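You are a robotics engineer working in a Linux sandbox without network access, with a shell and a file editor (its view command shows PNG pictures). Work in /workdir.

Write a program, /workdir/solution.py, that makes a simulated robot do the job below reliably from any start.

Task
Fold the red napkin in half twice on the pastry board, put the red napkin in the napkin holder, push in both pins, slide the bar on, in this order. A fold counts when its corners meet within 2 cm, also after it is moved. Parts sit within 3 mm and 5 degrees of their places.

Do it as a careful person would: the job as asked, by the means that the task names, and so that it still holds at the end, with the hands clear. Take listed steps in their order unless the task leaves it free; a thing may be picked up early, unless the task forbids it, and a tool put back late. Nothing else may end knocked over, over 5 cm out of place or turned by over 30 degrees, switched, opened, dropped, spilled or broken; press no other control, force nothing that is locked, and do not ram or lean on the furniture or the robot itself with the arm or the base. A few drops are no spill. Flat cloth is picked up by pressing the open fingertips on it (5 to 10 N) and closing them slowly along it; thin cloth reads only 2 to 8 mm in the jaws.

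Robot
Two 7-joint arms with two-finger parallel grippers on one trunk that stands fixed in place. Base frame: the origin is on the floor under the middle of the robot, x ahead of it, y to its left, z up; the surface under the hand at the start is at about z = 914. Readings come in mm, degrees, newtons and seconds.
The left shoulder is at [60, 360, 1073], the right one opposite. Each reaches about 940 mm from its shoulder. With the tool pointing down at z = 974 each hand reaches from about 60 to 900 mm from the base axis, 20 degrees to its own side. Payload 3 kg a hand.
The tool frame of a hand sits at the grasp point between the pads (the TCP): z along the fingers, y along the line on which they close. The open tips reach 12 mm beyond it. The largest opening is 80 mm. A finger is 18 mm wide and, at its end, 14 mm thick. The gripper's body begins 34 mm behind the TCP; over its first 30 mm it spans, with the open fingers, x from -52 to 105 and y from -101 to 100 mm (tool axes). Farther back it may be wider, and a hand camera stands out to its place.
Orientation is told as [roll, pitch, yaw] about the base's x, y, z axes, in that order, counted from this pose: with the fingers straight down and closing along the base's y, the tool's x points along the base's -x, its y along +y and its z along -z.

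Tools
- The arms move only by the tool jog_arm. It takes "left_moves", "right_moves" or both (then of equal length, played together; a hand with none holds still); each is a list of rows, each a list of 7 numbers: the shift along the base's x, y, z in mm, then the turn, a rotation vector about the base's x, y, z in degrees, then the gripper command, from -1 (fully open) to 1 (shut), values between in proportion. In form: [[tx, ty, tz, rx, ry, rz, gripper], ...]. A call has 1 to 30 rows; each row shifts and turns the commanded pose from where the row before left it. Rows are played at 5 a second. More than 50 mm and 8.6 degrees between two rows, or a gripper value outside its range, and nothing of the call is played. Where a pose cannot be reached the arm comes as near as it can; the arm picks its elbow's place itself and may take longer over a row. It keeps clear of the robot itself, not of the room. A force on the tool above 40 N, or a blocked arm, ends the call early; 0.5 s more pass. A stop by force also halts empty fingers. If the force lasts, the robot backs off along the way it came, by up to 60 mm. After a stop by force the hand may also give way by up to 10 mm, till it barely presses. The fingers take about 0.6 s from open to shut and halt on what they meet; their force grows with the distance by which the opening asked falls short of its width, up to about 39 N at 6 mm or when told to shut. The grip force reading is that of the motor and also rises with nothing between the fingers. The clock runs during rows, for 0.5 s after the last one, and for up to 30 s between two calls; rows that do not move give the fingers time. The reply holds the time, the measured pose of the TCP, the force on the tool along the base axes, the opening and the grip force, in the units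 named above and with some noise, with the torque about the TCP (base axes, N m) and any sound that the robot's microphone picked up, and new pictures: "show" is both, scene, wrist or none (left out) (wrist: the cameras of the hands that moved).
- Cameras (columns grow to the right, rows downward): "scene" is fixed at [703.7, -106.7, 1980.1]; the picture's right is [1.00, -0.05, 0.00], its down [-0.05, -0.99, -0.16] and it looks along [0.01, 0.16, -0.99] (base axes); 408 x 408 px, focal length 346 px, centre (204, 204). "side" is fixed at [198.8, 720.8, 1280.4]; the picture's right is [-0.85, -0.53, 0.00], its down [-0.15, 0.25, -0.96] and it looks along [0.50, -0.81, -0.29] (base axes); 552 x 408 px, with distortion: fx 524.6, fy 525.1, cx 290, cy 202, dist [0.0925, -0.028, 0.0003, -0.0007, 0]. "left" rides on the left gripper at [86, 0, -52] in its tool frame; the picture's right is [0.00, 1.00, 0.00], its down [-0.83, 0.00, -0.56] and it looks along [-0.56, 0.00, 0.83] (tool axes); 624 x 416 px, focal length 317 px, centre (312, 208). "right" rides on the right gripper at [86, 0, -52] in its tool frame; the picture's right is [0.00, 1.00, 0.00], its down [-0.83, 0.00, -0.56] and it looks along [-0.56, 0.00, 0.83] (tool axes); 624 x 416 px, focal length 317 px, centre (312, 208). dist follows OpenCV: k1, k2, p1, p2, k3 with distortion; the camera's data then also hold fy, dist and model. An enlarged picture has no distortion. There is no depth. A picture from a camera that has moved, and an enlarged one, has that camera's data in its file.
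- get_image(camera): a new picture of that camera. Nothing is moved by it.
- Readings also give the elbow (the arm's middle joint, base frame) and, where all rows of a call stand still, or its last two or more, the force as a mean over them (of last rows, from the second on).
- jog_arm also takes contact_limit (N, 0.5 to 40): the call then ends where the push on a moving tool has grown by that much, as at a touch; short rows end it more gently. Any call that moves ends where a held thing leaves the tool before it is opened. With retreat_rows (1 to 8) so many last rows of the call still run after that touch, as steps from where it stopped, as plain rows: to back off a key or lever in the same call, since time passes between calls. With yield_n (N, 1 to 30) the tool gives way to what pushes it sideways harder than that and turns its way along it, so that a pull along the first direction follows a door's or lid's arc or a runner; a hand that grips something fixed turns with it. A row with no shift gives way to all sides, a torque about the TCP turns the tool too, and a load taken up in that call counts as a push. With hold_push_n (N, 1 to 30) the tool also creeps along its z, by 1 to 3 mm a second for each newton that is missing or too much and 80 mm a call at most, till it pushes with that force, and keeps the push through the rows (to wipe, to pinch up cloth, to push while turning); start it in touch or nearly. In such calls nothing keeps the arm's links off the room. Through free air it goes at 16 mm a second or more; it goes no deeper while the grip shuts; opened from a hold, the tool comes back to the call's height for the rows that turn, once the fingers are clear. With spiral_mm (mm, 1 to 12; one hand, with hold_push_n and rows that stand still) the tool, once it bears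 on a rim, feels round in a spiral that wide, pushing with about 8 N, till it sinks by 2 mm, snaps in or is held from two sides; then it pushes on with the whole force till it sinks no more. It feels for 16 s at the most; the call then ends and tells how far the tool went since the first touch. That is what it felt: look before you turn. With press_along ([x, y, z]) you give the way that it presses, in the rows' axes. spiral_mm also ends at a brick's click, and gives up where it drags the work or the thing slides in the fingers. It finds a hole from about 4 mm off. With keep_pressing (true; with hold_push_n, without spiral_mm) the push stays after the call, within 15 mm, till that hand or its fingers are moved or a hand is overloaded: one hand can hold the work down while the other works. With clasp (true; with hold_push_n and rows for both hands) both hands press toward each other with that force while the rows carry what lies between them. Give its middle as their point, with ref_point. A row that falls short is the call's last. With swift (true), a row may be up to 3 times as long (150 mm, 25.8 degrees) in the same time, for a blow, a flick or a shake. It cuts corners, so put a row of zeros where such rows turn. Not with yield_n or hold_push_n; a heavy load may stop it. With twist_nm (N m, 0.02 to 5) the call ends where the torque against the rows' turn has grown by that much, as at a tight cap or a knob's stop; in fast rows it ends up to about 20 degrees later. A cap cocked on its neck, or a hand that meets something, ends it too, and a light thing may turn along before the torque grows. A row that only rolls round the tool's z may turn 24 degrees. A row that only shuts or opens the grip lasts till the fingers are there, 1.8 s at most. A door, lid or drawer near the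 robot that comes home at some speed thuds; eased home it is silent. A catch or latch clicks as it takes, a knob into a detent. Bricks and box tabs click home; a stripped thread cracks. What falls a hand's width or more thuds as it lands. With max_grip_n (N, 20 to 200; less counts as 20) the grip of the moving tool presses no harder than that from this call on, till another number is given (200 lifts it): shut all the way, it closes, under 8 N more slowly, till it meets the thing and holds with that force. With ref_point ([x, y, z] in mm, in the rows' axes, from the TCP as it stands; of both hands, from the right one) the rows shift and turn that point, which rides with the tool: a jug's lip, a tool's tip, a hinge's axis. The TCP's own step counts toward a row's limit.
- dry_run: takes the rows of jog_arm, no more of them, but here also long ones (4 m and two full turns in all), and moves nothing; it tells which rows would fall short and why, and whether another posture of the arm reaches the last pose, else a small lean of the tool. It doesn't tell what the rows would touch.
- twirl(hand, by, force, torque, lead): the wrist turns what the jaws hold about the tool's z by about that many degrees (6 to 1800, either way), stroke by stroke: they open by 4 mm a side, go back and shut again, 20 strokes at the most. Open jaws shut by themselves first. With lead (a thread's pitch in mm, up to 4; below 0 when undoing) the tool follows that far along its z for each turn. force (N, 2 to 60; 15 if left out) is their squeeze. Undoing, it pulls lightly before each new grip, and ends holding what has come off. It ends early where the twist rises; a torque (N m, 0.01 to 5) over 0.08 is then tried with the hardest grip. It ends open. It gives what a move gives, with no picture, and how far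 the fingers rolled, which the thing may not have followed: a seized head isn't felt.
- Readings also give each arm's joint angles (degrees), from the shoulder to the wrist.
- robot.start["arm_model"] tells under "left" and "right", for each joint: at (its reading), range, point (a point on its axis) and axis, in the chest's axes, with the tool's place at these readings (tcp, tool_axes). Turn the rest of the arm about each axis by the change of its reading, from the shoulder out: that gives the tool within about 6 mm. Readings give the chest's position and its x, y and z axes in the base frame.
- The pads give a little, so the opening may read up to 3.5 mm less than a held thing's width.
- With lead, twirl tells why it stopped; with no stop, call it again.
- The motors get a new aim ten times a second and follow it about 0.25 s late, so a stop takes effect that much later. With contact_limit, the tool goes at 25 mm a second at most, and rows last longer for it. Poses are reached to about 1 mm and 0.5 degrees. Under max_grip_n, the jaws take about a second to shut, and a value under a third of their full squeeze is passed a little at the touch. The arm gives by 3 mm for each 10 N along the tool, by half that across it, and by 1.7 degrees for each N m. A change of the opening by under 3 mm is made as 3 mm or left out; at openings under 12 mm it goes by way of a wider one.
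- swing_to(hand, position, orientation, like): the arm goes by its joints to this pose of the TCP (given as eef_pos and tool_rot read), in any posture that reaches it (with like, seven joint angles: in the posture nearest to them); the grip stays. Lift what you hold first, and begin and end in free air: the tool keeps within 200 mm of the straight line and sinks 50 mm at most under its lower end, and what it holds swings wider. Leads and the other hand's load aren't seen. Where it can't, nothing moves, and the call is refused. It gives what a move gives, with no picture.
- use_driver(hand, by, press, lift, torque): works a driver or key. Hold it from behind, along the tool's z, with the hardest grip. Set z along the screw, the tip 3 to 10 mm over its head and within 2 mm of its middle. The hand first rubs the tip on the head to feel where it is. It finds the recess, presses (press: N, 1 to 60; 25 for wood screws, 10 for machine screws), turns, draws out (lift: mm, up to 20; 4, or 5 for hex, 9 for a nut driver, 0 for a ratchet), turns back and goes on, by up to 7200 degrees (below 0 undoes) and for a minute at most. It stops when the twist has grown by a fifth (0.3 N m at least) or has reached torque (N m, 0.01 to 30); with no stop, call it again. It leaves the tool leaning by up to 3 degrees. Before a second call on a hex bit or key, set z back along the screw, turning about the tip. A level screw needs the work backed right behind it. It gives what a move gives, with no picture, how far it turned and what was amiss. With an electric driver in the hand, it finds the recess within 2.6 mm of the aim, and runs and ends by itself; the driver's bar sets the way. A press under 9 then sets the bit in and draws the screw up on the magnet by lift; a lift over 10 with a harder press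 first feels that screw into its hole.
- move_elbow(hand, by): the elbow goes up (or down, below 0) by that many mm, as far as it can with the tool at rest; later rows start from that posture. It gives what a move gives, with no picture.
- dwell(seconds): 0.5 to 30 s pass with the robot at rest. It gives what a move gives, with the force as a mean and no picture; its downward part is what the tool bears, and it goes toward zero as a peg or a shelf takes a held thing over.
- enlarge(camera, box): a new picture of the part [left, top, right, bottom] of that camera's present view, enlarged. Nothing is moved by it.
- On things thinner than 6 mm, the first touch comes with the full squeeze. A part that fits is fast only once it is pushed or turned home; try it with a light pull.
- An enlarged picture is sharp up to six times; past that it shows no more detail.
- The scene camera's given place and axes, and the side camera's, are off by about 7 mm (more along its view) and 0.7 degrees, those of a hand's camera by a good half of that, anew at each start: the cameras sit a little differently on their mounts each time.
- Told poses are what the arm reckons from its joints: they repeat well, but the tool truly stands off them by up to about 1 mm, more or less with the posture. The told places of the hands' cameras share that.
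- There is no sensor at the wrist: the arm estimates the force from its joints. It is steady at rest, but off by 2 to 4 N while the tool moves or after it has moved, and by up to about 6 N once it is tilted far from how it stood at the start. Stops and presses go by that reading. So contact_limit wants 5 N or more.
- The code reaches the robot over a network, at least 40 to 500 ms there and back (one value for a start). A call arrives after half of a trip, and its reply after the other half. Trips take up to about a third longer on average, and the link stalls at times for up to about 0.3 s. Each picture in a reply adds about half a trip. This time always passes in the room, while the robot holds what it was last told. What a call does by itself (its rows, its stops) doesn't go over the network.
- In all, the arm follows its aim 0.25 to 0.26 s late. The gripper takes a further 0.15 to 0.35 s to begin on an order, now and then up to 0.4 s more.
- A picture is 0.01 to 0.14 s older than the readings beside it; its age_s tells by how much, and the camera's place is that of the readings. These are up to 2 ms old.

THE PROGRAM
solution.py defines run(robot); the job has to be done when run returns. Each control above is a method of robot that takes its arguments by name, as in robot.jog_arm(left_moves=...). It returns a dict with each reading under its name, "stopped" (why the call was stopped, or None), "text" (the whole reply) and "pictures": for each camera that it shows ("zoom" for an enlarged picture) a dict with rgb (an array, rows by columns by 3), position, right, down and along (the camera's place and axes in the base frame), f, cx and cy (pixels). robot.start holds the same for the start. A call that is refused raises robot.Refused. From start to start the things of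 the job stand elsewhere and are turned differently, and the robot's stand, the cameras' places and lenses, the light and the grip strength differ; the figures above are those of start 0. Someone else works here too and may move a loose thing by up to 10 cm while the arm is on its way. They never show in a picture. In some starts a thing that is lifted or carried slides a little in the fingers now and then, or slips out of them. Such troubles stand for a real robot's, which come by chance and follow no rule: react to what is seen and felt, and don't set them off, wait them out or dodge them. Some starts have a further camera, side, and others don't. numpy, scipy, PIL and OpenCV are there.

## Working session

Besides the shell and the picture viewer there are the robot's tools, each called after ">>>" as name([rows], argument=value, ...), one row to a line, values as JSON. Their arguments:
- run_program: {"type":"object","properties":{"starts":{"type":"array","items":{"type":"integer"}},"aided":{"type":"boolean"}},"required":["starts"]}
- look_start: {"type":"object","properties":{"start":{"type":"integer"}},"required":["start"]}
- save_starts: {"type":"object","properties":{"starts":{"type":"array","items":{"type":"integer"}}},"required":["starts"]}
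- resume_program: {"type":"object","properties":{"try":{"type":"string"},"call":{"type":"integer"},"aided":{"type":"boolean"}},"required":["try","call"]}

Start 0 reads:
t: 0.0
left_eef_pos: [505.3, 300.0, 1239.7]
left_tool_rot: [0.0, -0.1, 0.0]
left_contact_force: [0.0, 0.0, 0.0]
left_wrist_torque: [0.0, 0.0, 0.0]
left_finger_gap: 80.0
left_gripper_force: 0.1
left_joint angles: [2.2, -19.8, 4.4, 114.8, 1.5, 84.9, 6.3]
left_elbow: [30.0, 354.8, 1398.0]
right_eef_pos: [559.6, -192.4, 1253.3]
right_tool_rot: [0.0, 0.0, 0.0]
right_contact_force: [0.0, 0.0, 0.0]
right_wrist_torque: [0.0, 0.0, 0.0]
right_finger_gap: 80.0
right_gripper_force: 0.0
right_joint angles: [12.7, -5.5, 5.5, 98.1, 0.5, 87.4, 18.2]
right_elbow: [108.1, -341.1, 1395.2]
chest position: [0.0, -0.1, 1073.0]
chest axes: [[1.0, -0.0004, 0.0], [0.0004, 1.0, 0.0], [0.0, 0.0, 1.0]]
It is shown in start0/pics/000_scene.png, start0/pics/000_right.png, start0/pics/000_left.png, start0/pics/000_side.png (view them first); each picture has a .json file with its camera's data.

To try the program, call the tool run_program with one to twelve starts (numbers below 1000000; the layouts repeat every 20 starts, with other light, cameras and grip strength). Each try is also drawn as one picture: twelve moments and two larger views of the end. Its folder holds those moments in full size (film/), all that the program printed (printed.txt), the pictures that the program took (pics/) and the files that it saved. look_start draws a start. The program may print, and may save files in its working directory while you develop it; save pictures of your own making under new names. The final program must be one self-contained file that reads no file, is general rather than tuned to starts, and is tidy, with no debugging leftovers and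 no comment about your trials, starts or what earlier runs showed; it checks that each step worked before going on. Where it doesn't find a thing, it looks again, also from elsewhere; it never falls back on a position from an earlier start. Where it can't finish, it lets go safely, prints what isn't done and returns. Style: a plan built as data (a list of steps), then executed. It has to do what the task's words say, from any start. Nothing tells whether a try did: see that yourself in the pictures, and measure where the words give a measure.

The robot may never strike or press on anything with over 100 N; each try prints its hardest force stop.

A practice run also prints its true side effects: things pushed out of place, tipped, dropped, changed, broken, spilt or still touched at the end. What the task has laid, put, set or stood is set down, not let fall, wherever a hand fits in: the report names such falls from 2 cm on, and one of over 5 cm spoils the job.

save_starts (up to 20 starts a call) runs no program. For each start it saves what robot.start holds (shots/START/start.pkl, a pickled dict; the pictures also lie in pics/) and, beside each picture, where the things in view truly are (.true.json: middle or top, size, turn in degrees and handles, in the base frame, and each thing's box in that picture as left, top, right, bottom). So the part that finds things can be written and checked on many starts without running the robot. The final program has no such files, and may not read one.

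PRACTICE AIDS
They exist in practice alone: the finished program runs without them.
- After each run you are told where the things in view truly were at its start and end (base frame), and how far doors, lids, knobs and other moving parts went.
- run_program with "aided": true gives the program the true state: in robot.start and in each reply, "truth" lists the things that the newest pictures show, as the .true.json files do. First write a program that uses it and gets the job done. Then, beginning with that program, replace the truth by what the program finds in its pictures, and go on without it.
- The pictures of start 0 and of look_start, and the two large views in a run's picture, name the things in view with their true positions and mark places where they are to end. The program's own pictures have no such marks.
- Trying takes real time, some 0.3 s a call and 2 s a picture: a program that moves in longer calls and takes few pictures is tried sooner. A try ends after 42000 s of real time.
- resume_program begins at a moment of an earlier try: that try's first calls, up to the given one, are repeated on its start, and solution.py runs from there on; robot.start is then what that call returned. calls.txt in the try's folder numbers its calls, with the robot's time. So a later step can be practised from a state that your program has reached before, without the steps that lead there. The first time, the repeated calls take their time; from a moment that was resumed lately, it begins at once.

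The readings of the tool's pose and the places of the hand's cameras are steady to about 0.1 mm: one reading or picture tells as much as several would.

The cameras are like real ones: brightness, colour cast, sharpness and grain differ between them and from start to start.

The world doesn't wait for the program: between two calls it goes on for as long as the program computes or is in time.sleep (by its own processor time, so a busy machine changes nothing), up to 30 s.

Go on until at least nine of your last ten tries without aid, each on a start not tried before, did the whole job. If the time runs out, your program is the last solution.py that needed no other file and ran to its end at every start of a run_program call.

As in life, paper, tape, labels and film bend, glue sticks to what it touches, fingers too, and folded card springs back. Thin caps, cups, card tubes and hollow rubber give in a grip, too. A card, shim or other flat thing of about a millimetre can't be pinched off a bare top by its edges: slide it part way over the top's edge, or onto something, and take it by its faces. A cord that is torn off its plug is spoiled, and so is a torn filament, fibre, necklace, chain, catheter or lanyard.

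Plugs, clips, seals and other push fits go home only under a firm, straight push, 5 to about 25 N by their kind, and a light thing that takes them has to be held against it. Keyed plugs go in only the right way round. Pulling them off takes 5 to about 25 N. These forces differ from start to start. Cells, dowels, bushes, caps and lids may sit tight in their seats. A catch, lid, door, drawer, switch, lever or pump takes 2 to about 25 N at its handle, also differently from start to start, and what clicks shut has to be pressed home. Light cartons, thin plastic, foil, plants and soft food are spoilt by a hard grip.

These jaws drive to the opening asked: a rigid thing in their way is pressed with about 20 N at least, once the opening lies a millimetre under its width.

```bash
cd /workdir; ls -laR . | head -50; cat start0/pics/*.json; nproc; python3 -c "import cv2,scipy,numpy;print(cv2.__version__,scipy.__version__,numpy.__version__)"
```

```text
.:
total 16
drwxr-xr-x  4 agent agent 4096 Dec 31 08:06 .
drwxr-xr-x 22 root  root  4096 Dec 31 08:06 ..
drwxr-xr-x  2 agent agent 4096 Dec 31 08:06 pics
drwxr-xr-x  3 agent agent 4096 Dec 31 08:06 start0

./pics:
total 8
drwxr-xr-x 2 agent agent 4096 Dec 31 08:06 .
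drwxr-xr-x 4 agent agent 4096 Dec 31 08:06 ..

./start0:
total 12
drwxr-xr-x 3 agent agent 4096 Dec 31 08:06 .
drwxr-xr-x 4 agent agent 4096 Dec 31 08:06 ..
drwxr-xr-x 2 agent agent 4096 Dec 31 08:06 pics

./start0/pics:
total 1320
drwxr-xr-x 2 agent agent   4096 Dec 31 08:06 .
drwxr-xr-x 3 agent agent   4096 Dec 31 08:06 ..
-rw-r--r-- 1 agent agent    192 Jan  1  1970 000_left.json
-rw-r--r-- 1 agent agent 328428 Jan  1  1970 000_left.png
-rw-r--r-- 1 agent agent    195 Jan  1  1970 000_right.json
-rw-r--r-- 1 agent agent 392785 Jan  1  1970 000_right.png
-rw-r--r-- 1 agent agent    197 Jan  1  1970 000_scene.json
-rw-r--r-- 1 agent agent 268169 Jan  1  1970 000_scene.png
-rw-r--r-- 1 agent agent    273 Jan  1  1970 000_side.json
-rw-r--r-- 1 agent agent 331366 Jan  1  1970 000_side.png
{"position": [418.0, 299.3, 1290.5], "right": [-0.001, 1.0, 0.0004], "down": [0.8263, 0.0007, 0.5633], "along": [0.5633, 0.0008, -0.8263], "f": 316.9, "cx": 312.0, "cy": 208.0, "age_s": 0.036}{"position": [473.0, -192.8, 1305.7], "right": [-0.0012, 1.0, -0.0007], "down": [0.8271, 0.0014, 0.5621], "along": [0.5621, 0.0001, -0.8271], "f": 316.9, "cx": 312.0, "cy": 208.0, "age_s": 0.051}{"position": [703.7, -106.7, 1980.1], "right": [0.9987, -0.0502, 0.0], "down": [-0.0495, -0.9853, -0.1633], "along": [0.0082, 0.1631, -0.9866], "f": 346.0, "cx": 204.0, "cy": 204.0, "age_s": 0.086}{"position": [198.8, 720.8, 1280.4], "right": [-0.8505, -0.526, 0.0], "down": [-0.1539, 0.2488, -0.9563], "along": [0.503, -0.8133, -0.2925], "f": 524.6, "cx": 290.0, "cy": 202.0, "fy": 525.1, "dist": [0.0925, -0.028, 0.0003, -0.0007, 0], "model": "radial", "age_s": 0.075}2
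4.12.0 1.16.1 2.3.5
```

View /workdir/start0/pics/000_scene.png

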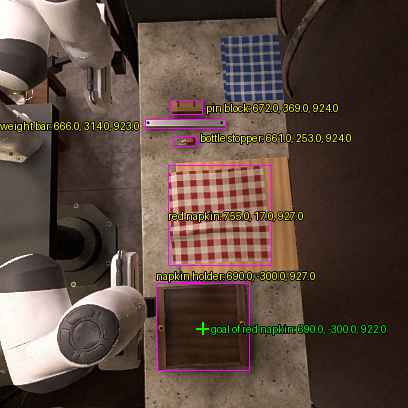

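View /workdir/start0/pics/000_right.png

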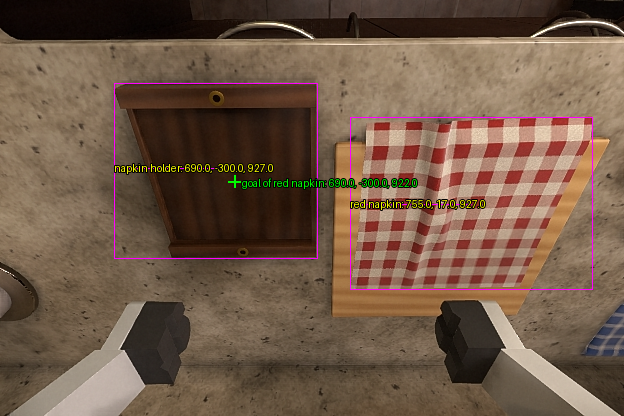

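View /workdir/start0/pics/000_left.png

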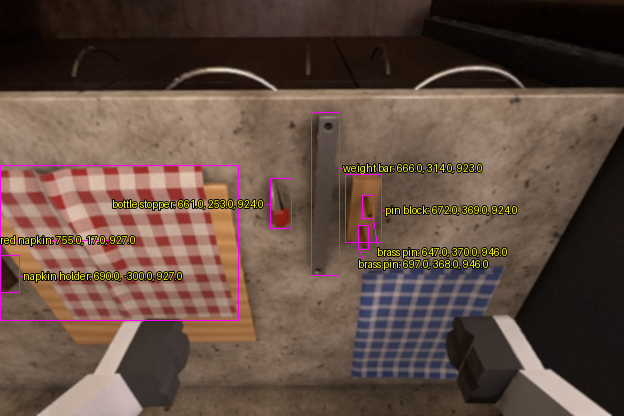

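View /workdir/start0/pics/000_side.png

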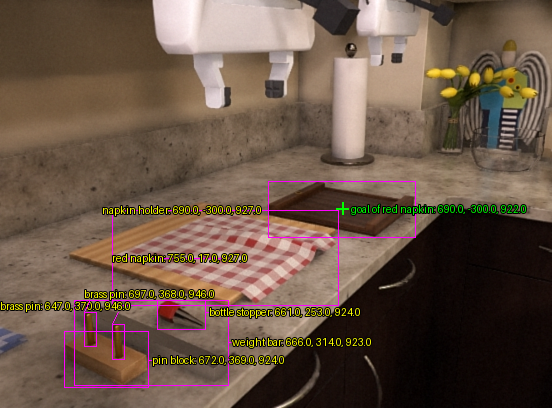

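>>> save_starts(starts=[0,1,2,3,4,5,6,7,8,9,10,11,12,13,14,15,16,17,18,19])

```text
shots/0: start.pkl, pics/000_scene.true.json, pics/000_right.true.json, pics/000_left.true.json, pics/000_side.true.json
shots/1: start.pkl, pics/000_scene.true.json, pics/000_right.true.json, pics/000_left.true.json, pics/000_side.true.json
shots/2: start.pkl, pics/000_scene.true.json, pics/000_right.true.json, pics/000_left.true.json, pics/000_side.true.json
shots/3: start.pkl, pics/000_scene.true.json, pics/000_right.true.json, pics/000_left.true.json, pics/000_side.true.json
shots/4: start.pkl, pics/000_scene.true.json, pics/000_right.true.json, pics/000_left.true.json, pics/000_side.true.json
shots/5: start.pkl, pics/000_scene.true.json, pics/000_right.true.json, pics/000_left.true.json, pics/000_side.true.json
shots/6: start.pkl, pics/000_scene.true.json, pics/000_right.true.json, pics/000_left.true.json, pics/000_side.true.json
shots/7: start.pkl, pics/000_scene.true.json, pics/000_right.true.json, pics/000_left.true.json, pics/000_side.true.json
shots/8: start.pkl, pics/000_scene.true.json, pics/000_right.true.json, pics/000_left.true.json, pics/000_side.true.json
shots/9: start.pkl, pics/000_scene.true.json, pics/000_right.true.json, pics/000_left.true.json, pics/000_side.true.json
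shots/10: start.pkl, pics/000_scene.true.json, pics/000_right.true.json, pics/000_left.true.json, pics/000_side.true.json
shots/11: start.pkl, pics/000_scene.true.json, pics/000_right.true.json, pics/000_left.true.json, pics/000_side.true.json
shots/12: start.pkl, pics/000_scene.true.json, pics/000_right.true.json, pics/000_left.true.json, pics/000_side.true.json
shots/13: start.pkl, pics/000_scene.true.json, pics/000_right.true.json, pics/000_left.true.json, pics/000_side.true.json
shots/14: start.pkl, pics/000_scene.true.json, pics/000_right.true.json, pics/000_left.true.json, pics/000_side.true.json
shots/15: start.pkl, pics/000_scene.true.json, pics/000_right.true.json, pics/000_left.true.json, pics/000_side.true.json
shots/16: start.pkl, pics/000_scene.true.json, pics/000_right.true.json, pics/000_left.true.json, pics/000_side.true.json
shots/17: start.pkl, pics/000_scene.true.json, pics/000_right.true.json, pics/000_left.true.json, pics/000_side.true.json
shots/18: start.pkl, pics/000_scene.true.json, pics/000_right.true.json, pics/000_left.true.json, pics/000_side.true.json
shots/19: start.pkl, pics/000_scene.true.json, pics/000_right.true.json, pics/000_left.true.json, pics/000_side.true.json
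```

```bash
cd /workdir; ls shots/0 shots/0/pics; cat shots/0/pics/000_scene.true.json; echo; cat shots/0/pics/000_left.true.json; python3 -c "
import pickle
d=pickle.load(open('shots/0/start.pkl','rb'))
for k,v in d.items():
    if k=='pictures':
        for c,p in v.items(): print(c,{a:(b if a!='rgb' else b.shape) for a,b in p.items()})
    else: print(k,repr(v))
"
```

```text
shots/0:
pics
start.pkl

shots/0/pics:
000_left.json
000_left.png
000_left.true.json
000_right.json
000_right.png
000_right.true.json
000_scene.json
000_scene.png
000_scene.true.json
000_side.json
000_side.png
000_side.true.json
{"time_s": 0.0, "things": [{"name": "red napkin", "centre": [755.0, 17.0, 927.0], "corners": [[612.0, -124.0, 915.0], [905.0, -128.0, 927.0], [900.0, 166.0, 927.0], [606.0, 157.0, 915.0]], "top_z": 943.0, "own_corners": [[606.0, 157.0, 915.0], [612.0, -124.0, 915.0], [905.0, -128.0, 927.0], [900.0, 166.0, 927.0]], "lies_open": 0.97, "box": [168, 165, 271, 265]}, {"name": "pastry board", "top": [809.0, 14.0, 926.0], "size": [350.0, 350.0], "yaw": -89.0}, {"name": "napkin holder", "top": [690.0, -300.0, 922.0], "size": [210.0, 210.0], "yaw": 0.0}, {"name": "weight bar", "centre": [666.0, 314.0, 923.0], "size": [254.0, 22.0, 18.0], "yaw": -3.0, "tilt": 0, "foot_top_z": [914.0, 932.0], "box": [145, 119, 225, 128]}, {"name": "brass pin", "centre": [647.0, 370.0, 946.0], "size": [8.0, 8.0, 56.0], "yaw": -92.0, "tilt": 0, "foot_top_z": [918.0, 974.0]}, {"name": "brass pin", "centre": [697.0, 368.0, 946.0], "size": [8.0, 8.0, 56.0], "yaw": -92.0, "tilt": 0, "foot_top_z": [918.0, 974.0]}, {"name": "bottle stopper", "centre": [661.0, 253.0, 924.0], "size": [23.0, 27.0, 71.0], "yaw": -174.0, "tilt": 81, "foot_top_z": [906.0, 941.0], "box": [173, 136, 196, 146]}, {"name": "pin block",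 "centre": [672.0, 369.0, 924.0], "size": [100.0, 36.0, 20.0], "yaw": -2.0, "tilt": 0, "foot_top_z": [914.0, 934.0], "box": [171, 100, 202, 114]}, {"name": "napkin holder", "centre": [690.0, -300.0, 927.0], "size": [254.0, 226.0, 26.0], "yaw": 0.0, "tilt": 0, "foot_top_z": [914.0, 940.0], "box": [156, 283, 249, 370]}]}
{"time_s": 0.0, "things": [{"name": "red napkin", "centre": [755.0, 17.0, 927.0], "corners": [[612.0, -124.0, 915.0], [905.0, -128.0, 927.0], [900.0, 166.0, 927.0], [606.0, 157.0, 915.0]], "top_z": 943.0, "own_corners": [[606.0, 157.0, 915.0], [612.0, -124.0, 915.0], [905.0, -128.0, 927.0], [900.0, 166.0, 927.0]], "lies_open": 0.97, "box": [0, 165, 238, 320]}, {"name": "pastry board", "top": [809.0, 14.0, 926.0], "size": [350.0, 350.0], "yaw": -89.0}, {"name": "napkin holder", "top": [690.0, -300.0, 922.0], "size": [210.0, 210.0], "yaw": 0.0}, {"name": "weight bar", "centre": [666.0, 314.0, 923.0], "size": [254.0, 22.0, 18.0], "yaw": -3.0, "tilt": 0, "foot_top_z": [914.0, 932.0], "box": [311, 112, 339, 275]}, {"name": "brass pin", "centre": [647.0, 370.0, 946.0], "size": [8.0, 8.0, 56.0], "yaw": -92.0, "tilt": 0, "foot_top_z": [918.0, 974.0], "box": [362, 195, 373, 218]}, {"name": "brass pin", "centre": [697.0, 368.0, 946.0], "size": [8.0, 8.0, 56.0], "yaw": -92.0, "tilt": 0, "foot_top_z": [918.0, 974.0], "box": [358, 225, 368, 249]}, {"name": "bottle stopper", "centre": [661.0, 253.0, 924.0], "size": [23.0, 27.0, 71.0], "yaw": -174.0, "tilt": 81, "foot_top_z": [906.0, 941.0], "box": [270, 178, 291, 228]}, {"name": "pin block", "centre": [672.0, 369.0, 924.0], "size": [100.0, 36.0, 20.0], "yaw": -2.0, "tilt": 0, "foot_top_z": [914.0, 934.0], "box": [345, 174, 381, 242]}, {"name": "napkin holder", "centre": [690.0, -300.0, 927.0], "size": [254.0, 226.0, 26.0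], "yaw": 0.0, "tilt": 0, "foot_top_z": [914.0, 940.0], "box": [0, 255, 19, 292]}]}stopped None
text 't: 0.0\nleft_eef_pos: [505.3, 300.0, 1239.7]\nleft_tool_rot: [0.0, -0.1, 0.0]\nleft_contact_force: [0.0, 0.0, 0.0]\nleft_wrist_torque: [0.0, 0.0, 0.0]\nleft_finger_gap: 80.0\nleft_gripper_force: 0.1\nleft_joint angles: [2.2, -19.8, 4.4, 114.8, 1.5, 84.9, 6.3]\nleft_elbow: [30.0, 354.8, 1398.0]\nright_eef_pos: [559.6, -192.4, 1253.3]\nright_tool_rot: [0.0, 0.0, 0.0]\nright_contact_force: [0.0, 0.0, 0.0]\nright_wrist_torque: [0.0, 0.0, 0.0]\nright_finger_gap: 80.0\nright_gripper_force: 0.0\nright_joint angles: [12.7, -5.5, 5.5, 98.1, 0.5, 87.4, 18.2]\nright_elbow: [108.1, -341.1, 1395.2]\nchest position: [0.0, -0.1, 1073.0]\nchest axes: [[1.0, -0.0004, 0.0], [0.0004, 1.0, 0.0], [0.0, 0.0, 1.0]]'
t 0.0
left_eef_pos [505.3, 300.0, 1239.7]
left_tool_rot [0.0, -0.1, 0.0]
left_contact_force [0.0, 0.0, 0.0]
left_wrist_torque [0.0, 0.0, 0.0]
left_finger_gap 80.0
left_gripper_force 0.1
left_joint angles [2.2, -19.8, 4.4, 114.8, 1.5, 84.9, 6.3]
left_elbow [30.0, 354.8, 1398.0]
right_eef_pos [559.6, -192.4, 1253.3]
right_tool_rot [0.0, 0.0, 0.0]
right_contact_force [0.0, 0.0, 0.0]
right_wrist_torque [0.0, 0.0, 0.0]
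right_finger_gap 80.0
right_gripper_force 0.0
right_joint angles [12.7, -5.5, 5.5, 98.1, 0.5, 87.4, 18.2]
right_elbow [108.1, -341.1, 1395.2]
chest position [0.0, -0.1, 1073.0]
chest axes [[1.0, -0.0004, 0.0], [0.0004, 1.0, 0.0], [0.0, 0.0, 1.0]]
scene {'position': array([ 703.7, -106.7, 1980.1]), 'right': array([ 0.9987, -0.0502,  0.    ]), 'down': array([-0.0495, -0.9853, -0.1633]), 'along': array([ 0.0082,  0.1631, -0.9866]), 'f': 346.0, 'cx': 204.0, 'cy': 204.0, 'age_s': 0.086, 'rgb': (408, 408, 3)}
right {'position': array([ 473. , -192.8, 1305.7]), 'right': array([-1.2e-03,  1.0e+00, -7.0e-04]), 'down': array([0.8271, 0.0014, 0.5621]), 'along': array([ 5.621e-01,  1.000e-04, -8.271e-01]), 'f': 316.9, 'cx': 312.0, 'cy': 208.0, 'age_s': 0.051, 'rgb': (416, 624, 3)}
left {'position': array([ 418. ,  299.3, 1290.5]), 'right': array([-1.e-03,  1.e+00,  4.e-04]), 'down': array([8.263e-01, 7.000e-04, 5.633e-01]), 'along': array([ 5.633e-01,  8.000e-04, -8.263e-01]), 'f': 316.9, 'cx': 312.0, 'cy': 208.0, 'age_s': 0.036, 'rgb': (416, 624, 3)}
side {'position': array([ 198.8,  720.8, 1280.4]), 'right': array([-0.8505, -0.526 ,  0.    ]), 'down': array([-0.1539,  0.2488, -0.9563]), 'along': array([ 0.503 , -0.8133, -0.2925]), 'f': 524.6, 'cx': 290.0, 'cy': 202.0, 'fy': 525.1, 'dist': array([ 0.0925, -0.028 ,  0.0003, -0.0007,  0.    ]), 'model': 'radial', 'age_s': 0.075, 'rgb': (408, 552, 3)}
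arm_model {'left': {'at': [2.23, -19.76, 4.45, 114.76, 1.5, 84.9, 6.26], 'range': [[-164.0, 164.0], [-99.0, 99.0], [-164.0, 164.0], [6.0, 174.0], [-164.0, 164.0], [-33.0, 179.0], [-209.0, 119.0]], 'point': [[60.0, 360.0, 0.0], [60.0, 360.0, 0.0], [-46.8, 364.2, 297.4], [30.3, 354.7, 325.2], [417.5, 309.9, 373.5], [417.5, 309.9, 373.5], [505.1, 300.3, 266.6]], 'axis': [[0.0, 0.0, -1.0], [0.0389, 0.9992, 0.0], [0.3379, -0.0131, -0.9411], [0.1117, 0.9934, 0.0262], [-0.9901, 0.109, 0.0881], [0.1094, 0.994, 0.0001], [-0.0009, 0.0, 1.0]], 'slides': [False, False, False, False, False, False, False], 'tcp': [505.2, 300.3, 166.6], 'tool_axes': [[-1.0, 0.0004, -0.0009], [0.0004, 1.0, 0.0], [0.0009, 0.0, -1.0]]}, 'right': {'at': [12.75, -5.48, 5.46, 98.08, 0.5, 87.41, 18.18], 'range': [[-164.0, 164.0], [-99.0, 99.0], [-164.0, 164.0], [6.0, 174.0], [-164.0, 164.0], [-33.0, 179.0], [-209.0, 119.0]], 'point': [[60.0, -360.0, 0.0], [60.0, -360.0, 0.0], [30.6, -366.7, 314.6], [108.6, -341.0, 322.4], [476.4, -219.5, 387.2], [476.4, -219.5, 387.2], [560.0, -192.2, 280.2]], 'axis': [[0.0, 0.0, 1.0], [-0.2206, 0.9754, 0.0], [-0.0932, -0.0211, 0.9954], [-0.312, 0.95, -0.0091], [0.9492, 0.3113, -0.0458], [-0.3117, 0.9502, -0.0003], [-0.0005, -0.0005, -1.0]], 'slides': [False, False, False, False, False, False, False], 'tcp': [559.9, -192.2, 180.2], 'tool_axes': [[-1.0, 0.0004, 0.0005], [0.0004, 1.0, -0.0005], [-0.0005, -0.0005, -1.0]]}}
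```

```bash
cd /workdir; mkdir -p v; python3 -c "
import pickle,numpy as np,cv2
for cam,nc in (('scene',5),('left',4),('right',4),('side',4)):
    ims=[]
    for s in range(20):
        d=pickle.load(open(f'shots/{s}/start.pkl','rb'))
        p=d['pictures'].get(cam)
        im=p['rgb'].copy()
        print(cam,s,im.shape,p['position'],p['along'],p['f'],p.get('dist'))
        im=cv2.resize(im,(408,408) if cam=='scene' else (500,334))
        cv2.putText(im,str(s),(5,25),0,1,(255,255,0),2)
        ims.append(im)
    g=np.vstack([np.hstack(ims[i:i+nc]) for i in range(0,20,nc)])
    cv2.imwrite(f'v/all_{cam}.png',g[:,:,::-1])
"
```

```text
scene 0 (408, 408, 3) [ 703.7 -106.7 1980.1] [ 0.0082  0.1631 -0.9866] 346.0 None
scene 1 (408, 408, 3) [ 493.3 -325.3 2309.3] [ 0.1323  0.2128 -0.9681] 508.2 None
scene 2 (408, 408, 3) [ 529.3 -410.5 2262.8] [ 0.065   0.3292 -0.942 ] 478.9 None
scene 3 (408, 408, 3) [ 338.8 -283.9 2264.3] [ 0.177   0.2383 -0.9549] 560.5 None
scene 4 (408, 408, 3) [ 589.2  350.7 1920.5] [ 0.0475 -0.3461 -0.937 ] 353.7 None
scene 5 (408, 408, 3) [ 563.5 -171.9 1972.7] [-0.0297  0.1952 -0.9803] 345.2 None
scene 6 (408, 408, 3) [ 611.8 -146.1 1981.7] [ 0.018   0.1202 -0.9926] 345.1 None
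scene 7 (408, 408, 3) [ 717.5 -173.1 2006.9] [-0.1497  0.14   -0.9788] 392.4 None
scene 8 (408, 408, 3) [ 719.4 -103.  2029.8] [-0.0905  0.1008 -0.9908] 442.6 None
scene 9 (408, 408, 3) [ 693.   447.2 2083.5] [-0.0752 -0.367  -0.9272] 450.1 None
scene 10 (408, 408, 3) [ 685.6   59.  1988.4] [-0.0785 -0.0459 -0.9959] 384.9 None
scene 11 (408, 408, 3) [ 684.7   84.1 1997.9] [-0.1007 -0.0802 -0.9917] 390.8 None
scene 12 (408, 408, 3) [ 706.6 -219.8 1998.4] [-0.09    0.215  -0.9725] 433.2 None
scene 13 (408, 408, 3) [ 620.5  473.9 2251. ] [ 0.0059 -0.3338 -0.9426] 560.5 None
scene 14 (408, 408, 3) [ 635.9   49.3 1993.8] [ 0.0502 -0.0712 -0.9962] 410.8 None
scene 15 (408, 408, 3) [ 634.1  188.9 1957.2] [-0.0036 -0.1725 -0.985 ] 345.8 None
scene 16 (408, 408, 3) [ 664.5  340.2 2301.1] [-0.0267 -0.2426 -0.9698] 484.6 None
scene 17 (408, 408, 3) [ 664.7 -157.9 1968.4] [-0.0448  0.202  -0.9784] 369.0 None
scene 18 (408, 408, 3) [ 700.5 -183.  1966.2] [-0.0768  0.1596 -0.9842] 402.9 None
scene 19 (408, 408, 3) [ 595.9  188.2 1962.1] [ 0.0323 -0.1825 -0.9827] 349.6 None
left 0 (416, 624, 3) [ 418.   299.3 1290.5] [ 5.633e-01  8.000e-04 -8.263e-01] 316.9 None
left 1 (416, 624, 3) [ 516.9  291.4 1239.1] [ 0.5626 -0.0014 -0.8267] 316.9 None
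left 2 (416, 624, 3) [ 470.1  240.  1211.2] [ 0.564  -0.0016 -0.8257] 316.9 None
left 3 (416, 624, 3) [ 546.3  287.1 1292.1] [ 5.615e-01  8.000e-04 -8.274e-01] 316.9 None
left 4 (416, 624, 3) [ 462.2  281.5 1256.8] [ 5.603e-01  4.000e-04 -8.283e-01] 316.9 None
left 5 (416, 624, 3) [ 408.8  316.5 1291.3] [ 5.624e-01 -5.000e-04 -8.268e-01] 316.9 None
left 6 (416, 624, 3) [ 467.5  318.  1233.4] [ 5.616e-01 -8.000e-04 -8.275e-01] 316.9 None
left 7 (416, 624, 3) [ 518.4  318.1 1305.1] [ 5.633e-01 -6.000e-04 -8.263e-01] 316.9 None
left 8 (416, 624, 3) [ 501.1  306.7 1311.3] [ 0.5624 -0.0015 -0.8269] 316.9 None
left 9 (416, 624, 3) [ 179.1  589.3 1232.3] [ 5.621e-01 -3.000e-04 -8.271e-01] 316.9 None
left 10 (416, 624, 3) [ 473.6  297.7 1301. ] [ 5.615e-01 -7.000e-04 -8.275e-01] 316.9 None
left 11 (416, 624, 3) [ 468.7  244.3 1256.8] [ 5.641e-01  3.000e-04 -8.257e-01] 316.9 None
left 12 (416, 624, 3) [ 356.4  284.8 1257.9] [ 0.5603 -0.0014 -0.8283] 316.9 None
left 13 (416, 624, 3) [ 513.8  291.9 1271.5] [ 0.5621 -0.0023 -0.827 ] 316.9 None
left 14 (416, 624, 3) [ 518.7  287.6 1300.4] [ 5.595e-01 -7.000e-04 -8.288e-01] 316.9 None
left 15 (416, 624, 3) [ 406.5  287.9 1293.1] [ 5.620e-01 -7.000e-04 -8.271e-01] 316.9 None
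left 16 (416, 624, 3) [ 360.9  288.5 1277.2] [ 0.5629 -0.0013 -0.8265] 316.9 None
left 17 (416, 624, 3) [ 388.7  266.7 1254.3] [ 5.622e-01  4.000e-04 -8.270e-01] 316.9 None
left 18 (416, 624, 3) [ 522.8  284.3 1249.4] [ 5.643e-01 -7.000e-04 -8.256e-01] 316.9 None
left 19 (416, 624, 3) [ 517.3  319.6 1211.1] [ 5.613e-01 -4.000e-04 -8.276e-01] 316.9 None
right 0 (416, 624, 3) [ 473.  -192.8 1305.7] [ 5.621e-01  1.000e-04 -8.271e-01] 316.9 None
right 1 (416, 624, 3) [ 512.3 -265.9 1265.5] [ 5.630e-01 -4.000e-04 -8.265e-01] 316.9 None
right 2 (416, 624, 3) [ 518.3 -122.4 1254.8] [ 0.5613 -0.0017 -0.8276] 316.9 None
right 3 (416, 624, 3) [ 586.6 -153.5 1227.7] [ 0.5622  0.0011 -0.8271] 316.9 None
right 4 (416, 624, 3) [ 523.9 -158.7 1281.9] [ 5.612e-01  2.000e-04 -8.276e-01] 316.9 None
right 5 (416, 624, 3) [ 425.7 -182.5 1271. ] [ 5.627e-01  1.000e-04 -8.267e-01] 316.9 None
right 6 (416, 624, 3) [ 446.9 -165.5 1268.3] [ 5.612e-01 -4.000e-04 -8.276e-01] 316.9 None
right 7 (416, 624, 3) [ 414.8 -155.7 1211.4] [ 0.5631 -0.0027 -0.8264] 316.9 None
right 8 (416, 624, 3) [ 551.6 -221.9 1296.4] [ 0.5621 -0.0021 -0.827 ] 316.9 None
right 9 (416, 624, 3) [ 523.4 -149.  1228.2] [ 5.622e-01 -8.000e-04 -8.270e-01] 316.9 None
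right 10 (416, 624, 3) [ 397.6 -182.9 1301.7] [ 5.620e-01  3.000e-04 -8.272e-01] 316.9 None
right 11 (416, 624, 3) [ 386.5 -106.4 1290.5] [ 0.5623  0.0015 -0.8269] 316.9 None
right 12 (416, 624, 3) [ 494.  -220.9 1208.9] [ 0.5621 -0.0022 -0.8271] 316.9 None
right 13 (416, 624, 3) [ 558.8 -267.2 1241.9] [ 0.5623 -0.0024 -0.8269] 316.9 None
right 14 (416, 624, 3) [ 468.4 -159.3 1313.6] [ 0.5599 -0.0018 -0.8285] 316.9 None
right 15 (416, 624, 3) [ 447.6 -165.9 1260.2] [ 5.624e-01 -5.000e-04 -8.268e-01] 316.9 None
right 16 (416, 624, 3) [ 555.9 -218.2 1266.7] [ 0.5636 -0.0009 -0.8261] 316.9 None
right 17 (416, 624, 3) [ 452.4 -133.5 1292.2] [ 5.628e-01 -4.000e-04 -8.266e-01] 316.9 None
right 18 (416, 624, 3) [ 457.2 -170.6 1285.6] [ 5.644e-01 -5.000e-04 -8.255e-01] 316.9 None
right 19 (416, 624, 3) [ 536.7 -235.1 1302.6] [ 0.5616 -0.     -0.8274] 316.9 None
side 0 (408, 552, 3) [ 198.8  720.8 1280.4] [ 0.503  -0.8133 -0.2925] 524.6 [ 0.0925 -0.028   0.0003 -0.0007  0.    ]
side 1 (408, 552, 3) [ 270.1 -827.3 1314.3] [ 0.3798  0.8462 -0.3738] 504.5 [ 0.0925 -0.028   0.0003 -0.0007  0.    ]
side 2 (408, 552, 3) [  44.7  637.4 1274.9] [ 0.6848 -0.6715 -0.2831] 460.0 [ 0.0925 -0.028   0.0003 -0.0007  0.    ]
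side 3 (408, 552, 3) [ 358.2 -818.5 1299.1] [ 0.2551  0.8979 -0.3587] 493.3 [ 0.0925 -0.028   0.0003 -0.0007  0.    ]
side 4 (408, 552, 3) [ -96.6  997.7 1329.1] [ 0.579  -0.7816 -0.2319] 559.9 [ 0.0925 -0.028   0.0003 -0.0007  0.    ]
side 5 (408, 552, 3) [ 173.   711.1 1433.4] [ 0.5017 -0.7419 -0.4449] 493.1 [ 0.0925 -0.028   0.0003 -0.0007  0.    ]
side 6 (408, 552, 3) [ 102.4 -672.7 1404.2] [ 0.5793  0.6776 -0.4532] 495.5 [ 0.0925 -0.028   0.0003 -0.0007  0.    ]
side 7 (408, 552, 3) [  98.9  706.2 1306.1] [ 0.5592 -0.7619 -0.3268] 522.6 [ 0.0925 -0.028   0.0003 -0.0007  0.    ]
side 8 (408, 552, 3) [ 371.1 -872.8 1260.3] [ 0.2325  0.9308 -0.2819] 527.0 [ 0.0925 -0.028   0.0003 -0.0007  0.    ]
side 9 (408, 552, 3) [  42.4 -763.2 1333. ] [ 0.5651  0.7562 -0.3298] 559.9 [ 0.0925 -0.028   0.0003 -0.0007  0.    ]
side 10 (408, 552, 3) [ 113.9 -698.4 1328.9] [ 0.5311  0.7652 -0.3639] 531.6 [ 0.0925 -0.028   0.0003 -0.0007  0.    ]
side 11 (408, 552, 3) [ 228.6 -758.9 1386.4] [ 0.3878  0.8076 -0.4443] 500.8 [ 0.0925 -0.028   0.0003 -0.0007  0.    ]
side 12 (408, 552, 3) [ 724.7 -868.5 1309.9] [-0.1376  0.9205 -0.3656] 521.6 [ 0.0925 -0.028   0.0003 -0.0007  0.    ]
side 13 (408, 552, 3) [ 291.6 -863.7 1247.2] [ 0.3472  0.8977 -0.2711] 503.8 [ 0.0925 -0.028   0.0003 -0.0007  0.    ]
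side 14 (408, 552, 3) [ 368.1 -866.8 1306.7] [ 0.241   0.8963 -0.3724] 491.3 [ 0.0925 -0.028   0.0003 -0.0007  0.    ]
side 15 (408, 552, 3) [ 728.2 -840.9 1363.2] [-0.1593  0.8903 -0.4266] 476.3 [ 0.0925 -0.028   0.0003 -0.0007  0.    ]
side 16 (408, 552, 3) [ 107.5  696.8 1300.7] [ 0.6148 -0.7244 -0.3118] 463.7 [ 0.0925 -0.028   0.0003 -0.0007  0.    ]
side 17 (408, 552, 3) [ 280.7 -773.8 1349.7] [ 0.3483  0.841  -0.414 ] 484.7 [ 0.0925 -0.028   0.0003 -0.0007  0.    ]
side 18 (408, 552, 3) [ 126.7 -652.3 1418.2] [ 0.5169  0.7039 -0.4873] 527.6 [ 0.0925 -0.028   0.0003 -0.0007  0.    ]
side 19 (408, 552, 3) [ 668.1 -849.  1353. ] [-0.0937  0.9032 -0.4189] 474.4 [ 0.0925 -0.028   0.0003 -0.0007  0.    ]
```

View /workdir/v/all_scene.png

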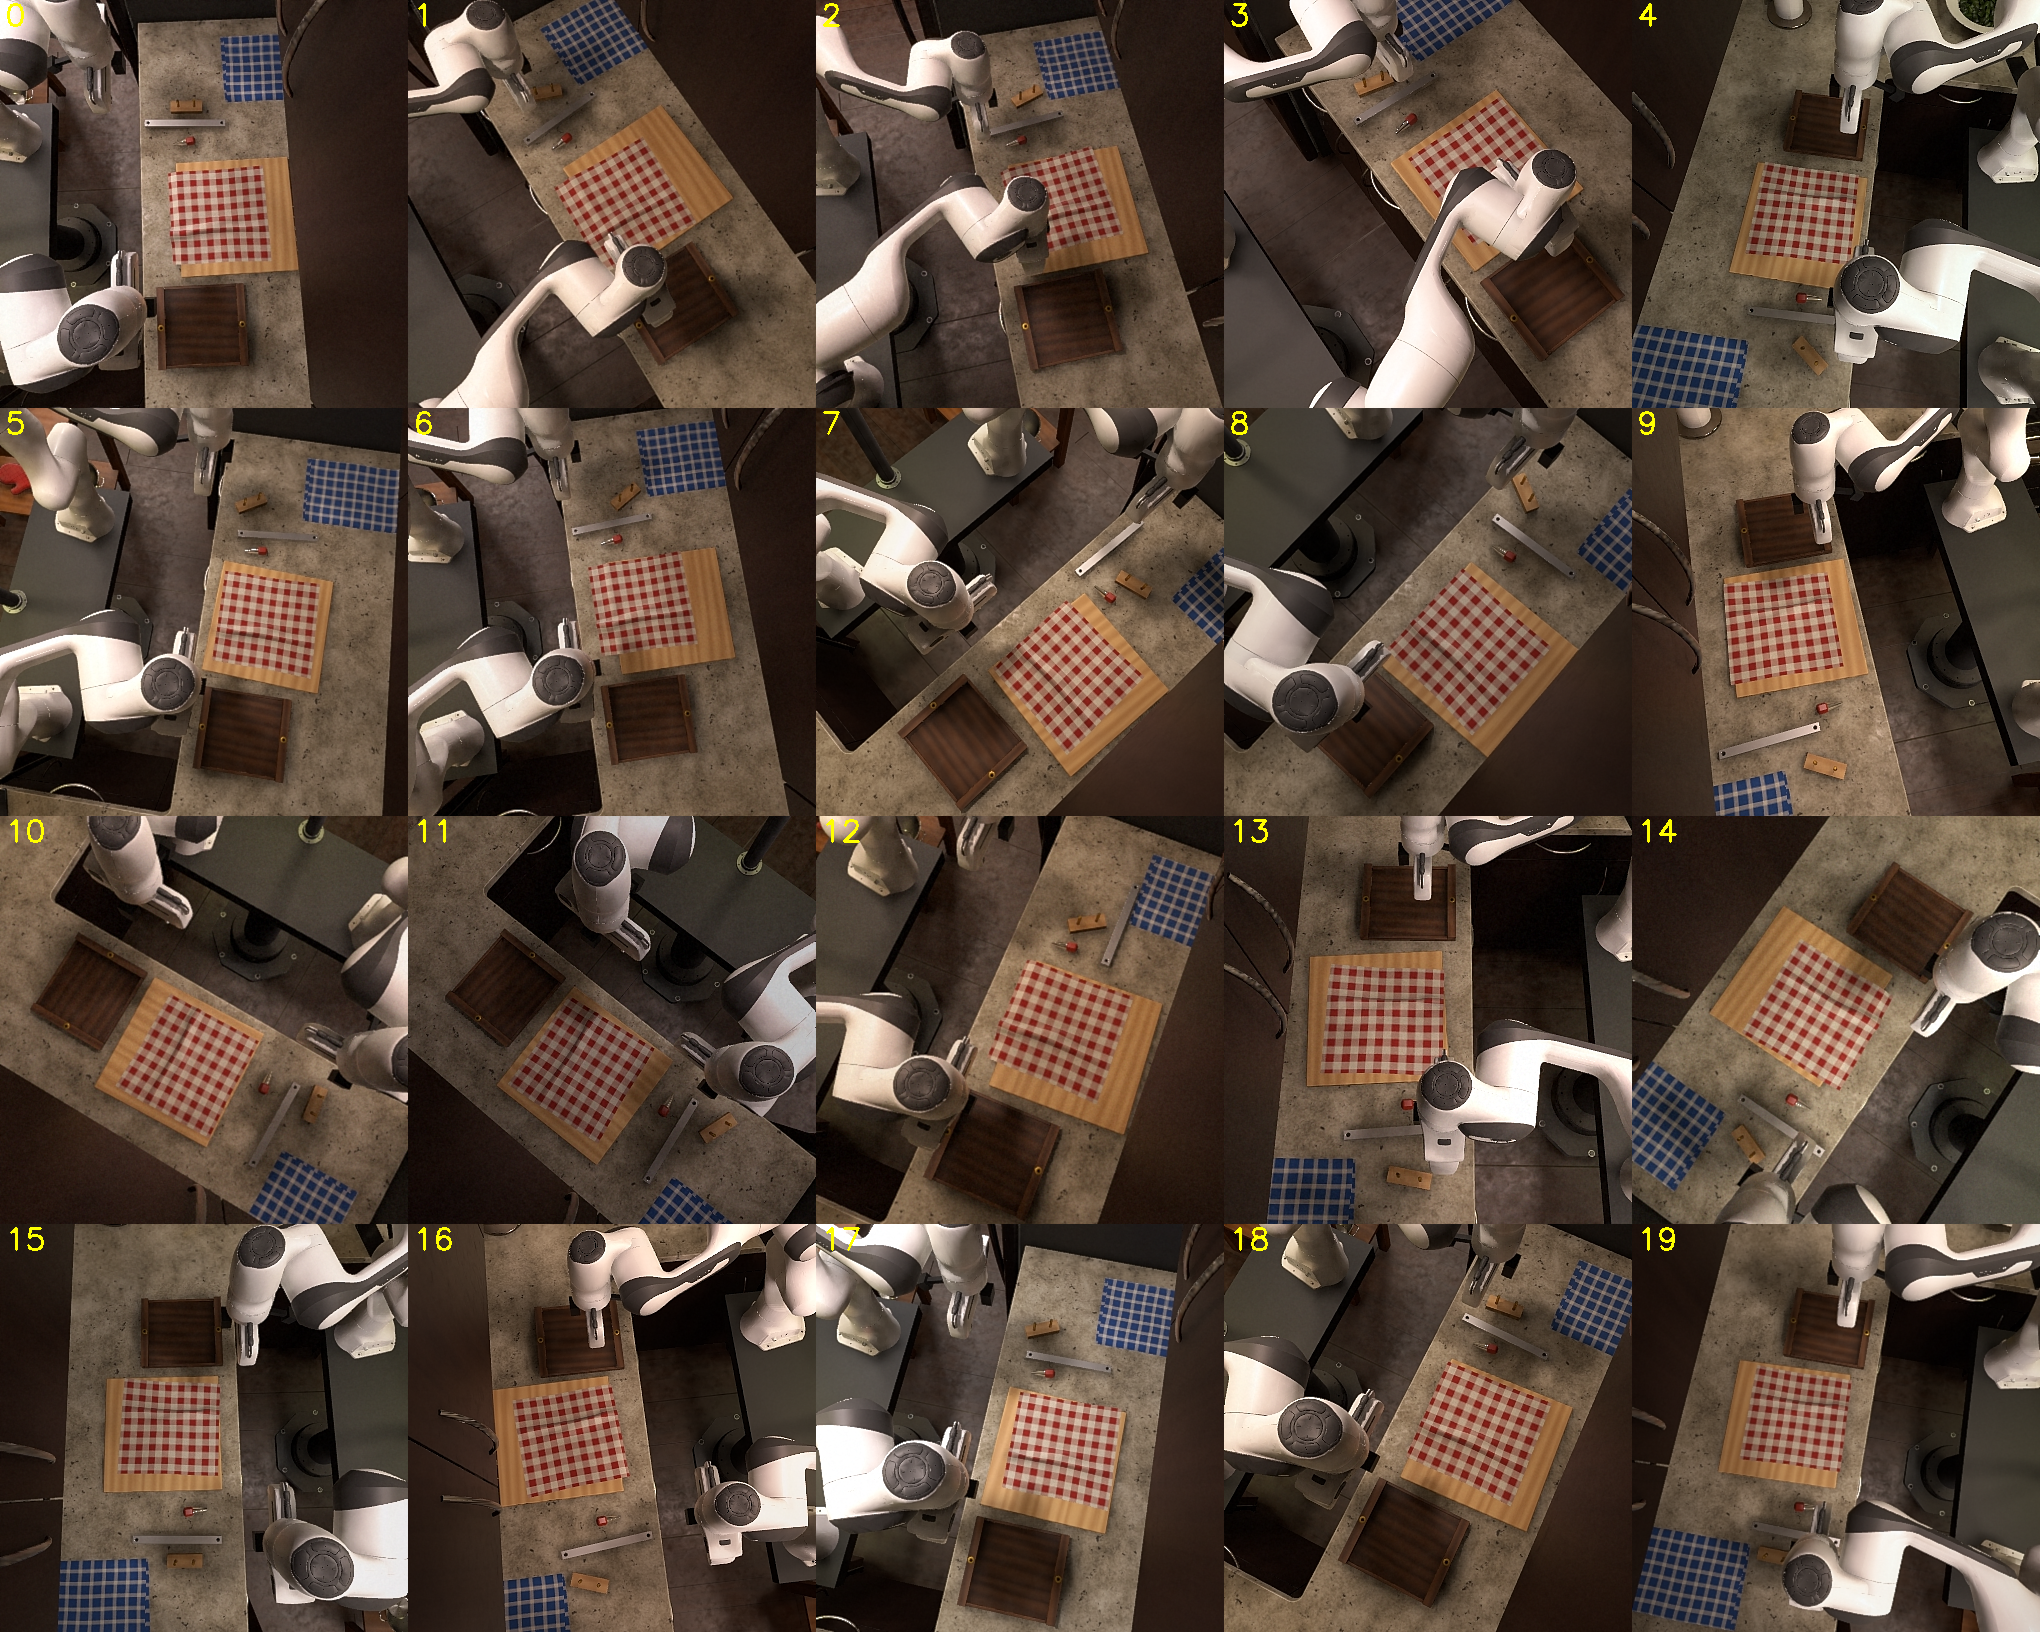

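```bash
cd /workdir; cat > truth.py <<'E'
import json,glob
def truth(s):
    out={}
    for f in sorted(glob.glob(f'/workdir/shots/{s}/pics/*.true.json')):
        for t in json.load(open(f))['things']:
            t=dict(t); t.pop('box',None)
            k=json.dumps(t)
            out[k]=t
    return list(out.values())
if __name__=='__main__':
    for s in range(20):
        print('==',s)
        for t in sorted(truth(s),key=lambda t:t['name']):
            n=t['name']
            I=lambda v:[int(x) for x in v]
            if 'corners' in t: print('  ',n,[I(c) for c in t['corners']],t['top_z'],t['lies_open'])
            elif 'top' in t: print('  ',n,'top',I(t['top']),I(t['size']),t['yaw'])
            else: print('  ',n,I(t['centre']),I(t['size']),t['yaw'])
E
python3 truth.py
```

```text
== 0
   bottle stopper [661, 253, 924] [23, 27, 71] -174.0
   brass pin [647, 370, 946] [8, 8, 56] -92.0
   brass pin [697, 368, 946] [8, 8, 56] -92.0
   napkin holder top [690, -300, 922] [210, 210] 0.0
   napkin holder [690, -300, 927] [254, 226, 26] 0.0
   pastry board top [809, 14, 926] [350, 350] -89.0
   pin block [672, 369, 924] [100, 36, 20] -2.0
   red napkin [[612, -124, 915], [905, -128, 927], [900, 166, 927], [606, 157, 915]] 943.0 0.97
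   weight bar [666, 314, 923] [254, 22, 18] -3.0
== 1
   bottle stopper [661, 204, 924] [23, 27, 71] -174.0
   brass pin [674, 372, 946] [8, 8, 56] -110.0
   brass pin [721, 354, 946] [8, 8, 56] -110.0Traceback (most recent call last):
  File "/workdir/truth.py", line 18, in <module>
    else: print('  ',n,I(t['centre']),I(t['size']),t['yaw'])
                                        ~^^^^^^^^
KeyError: 'size'
```

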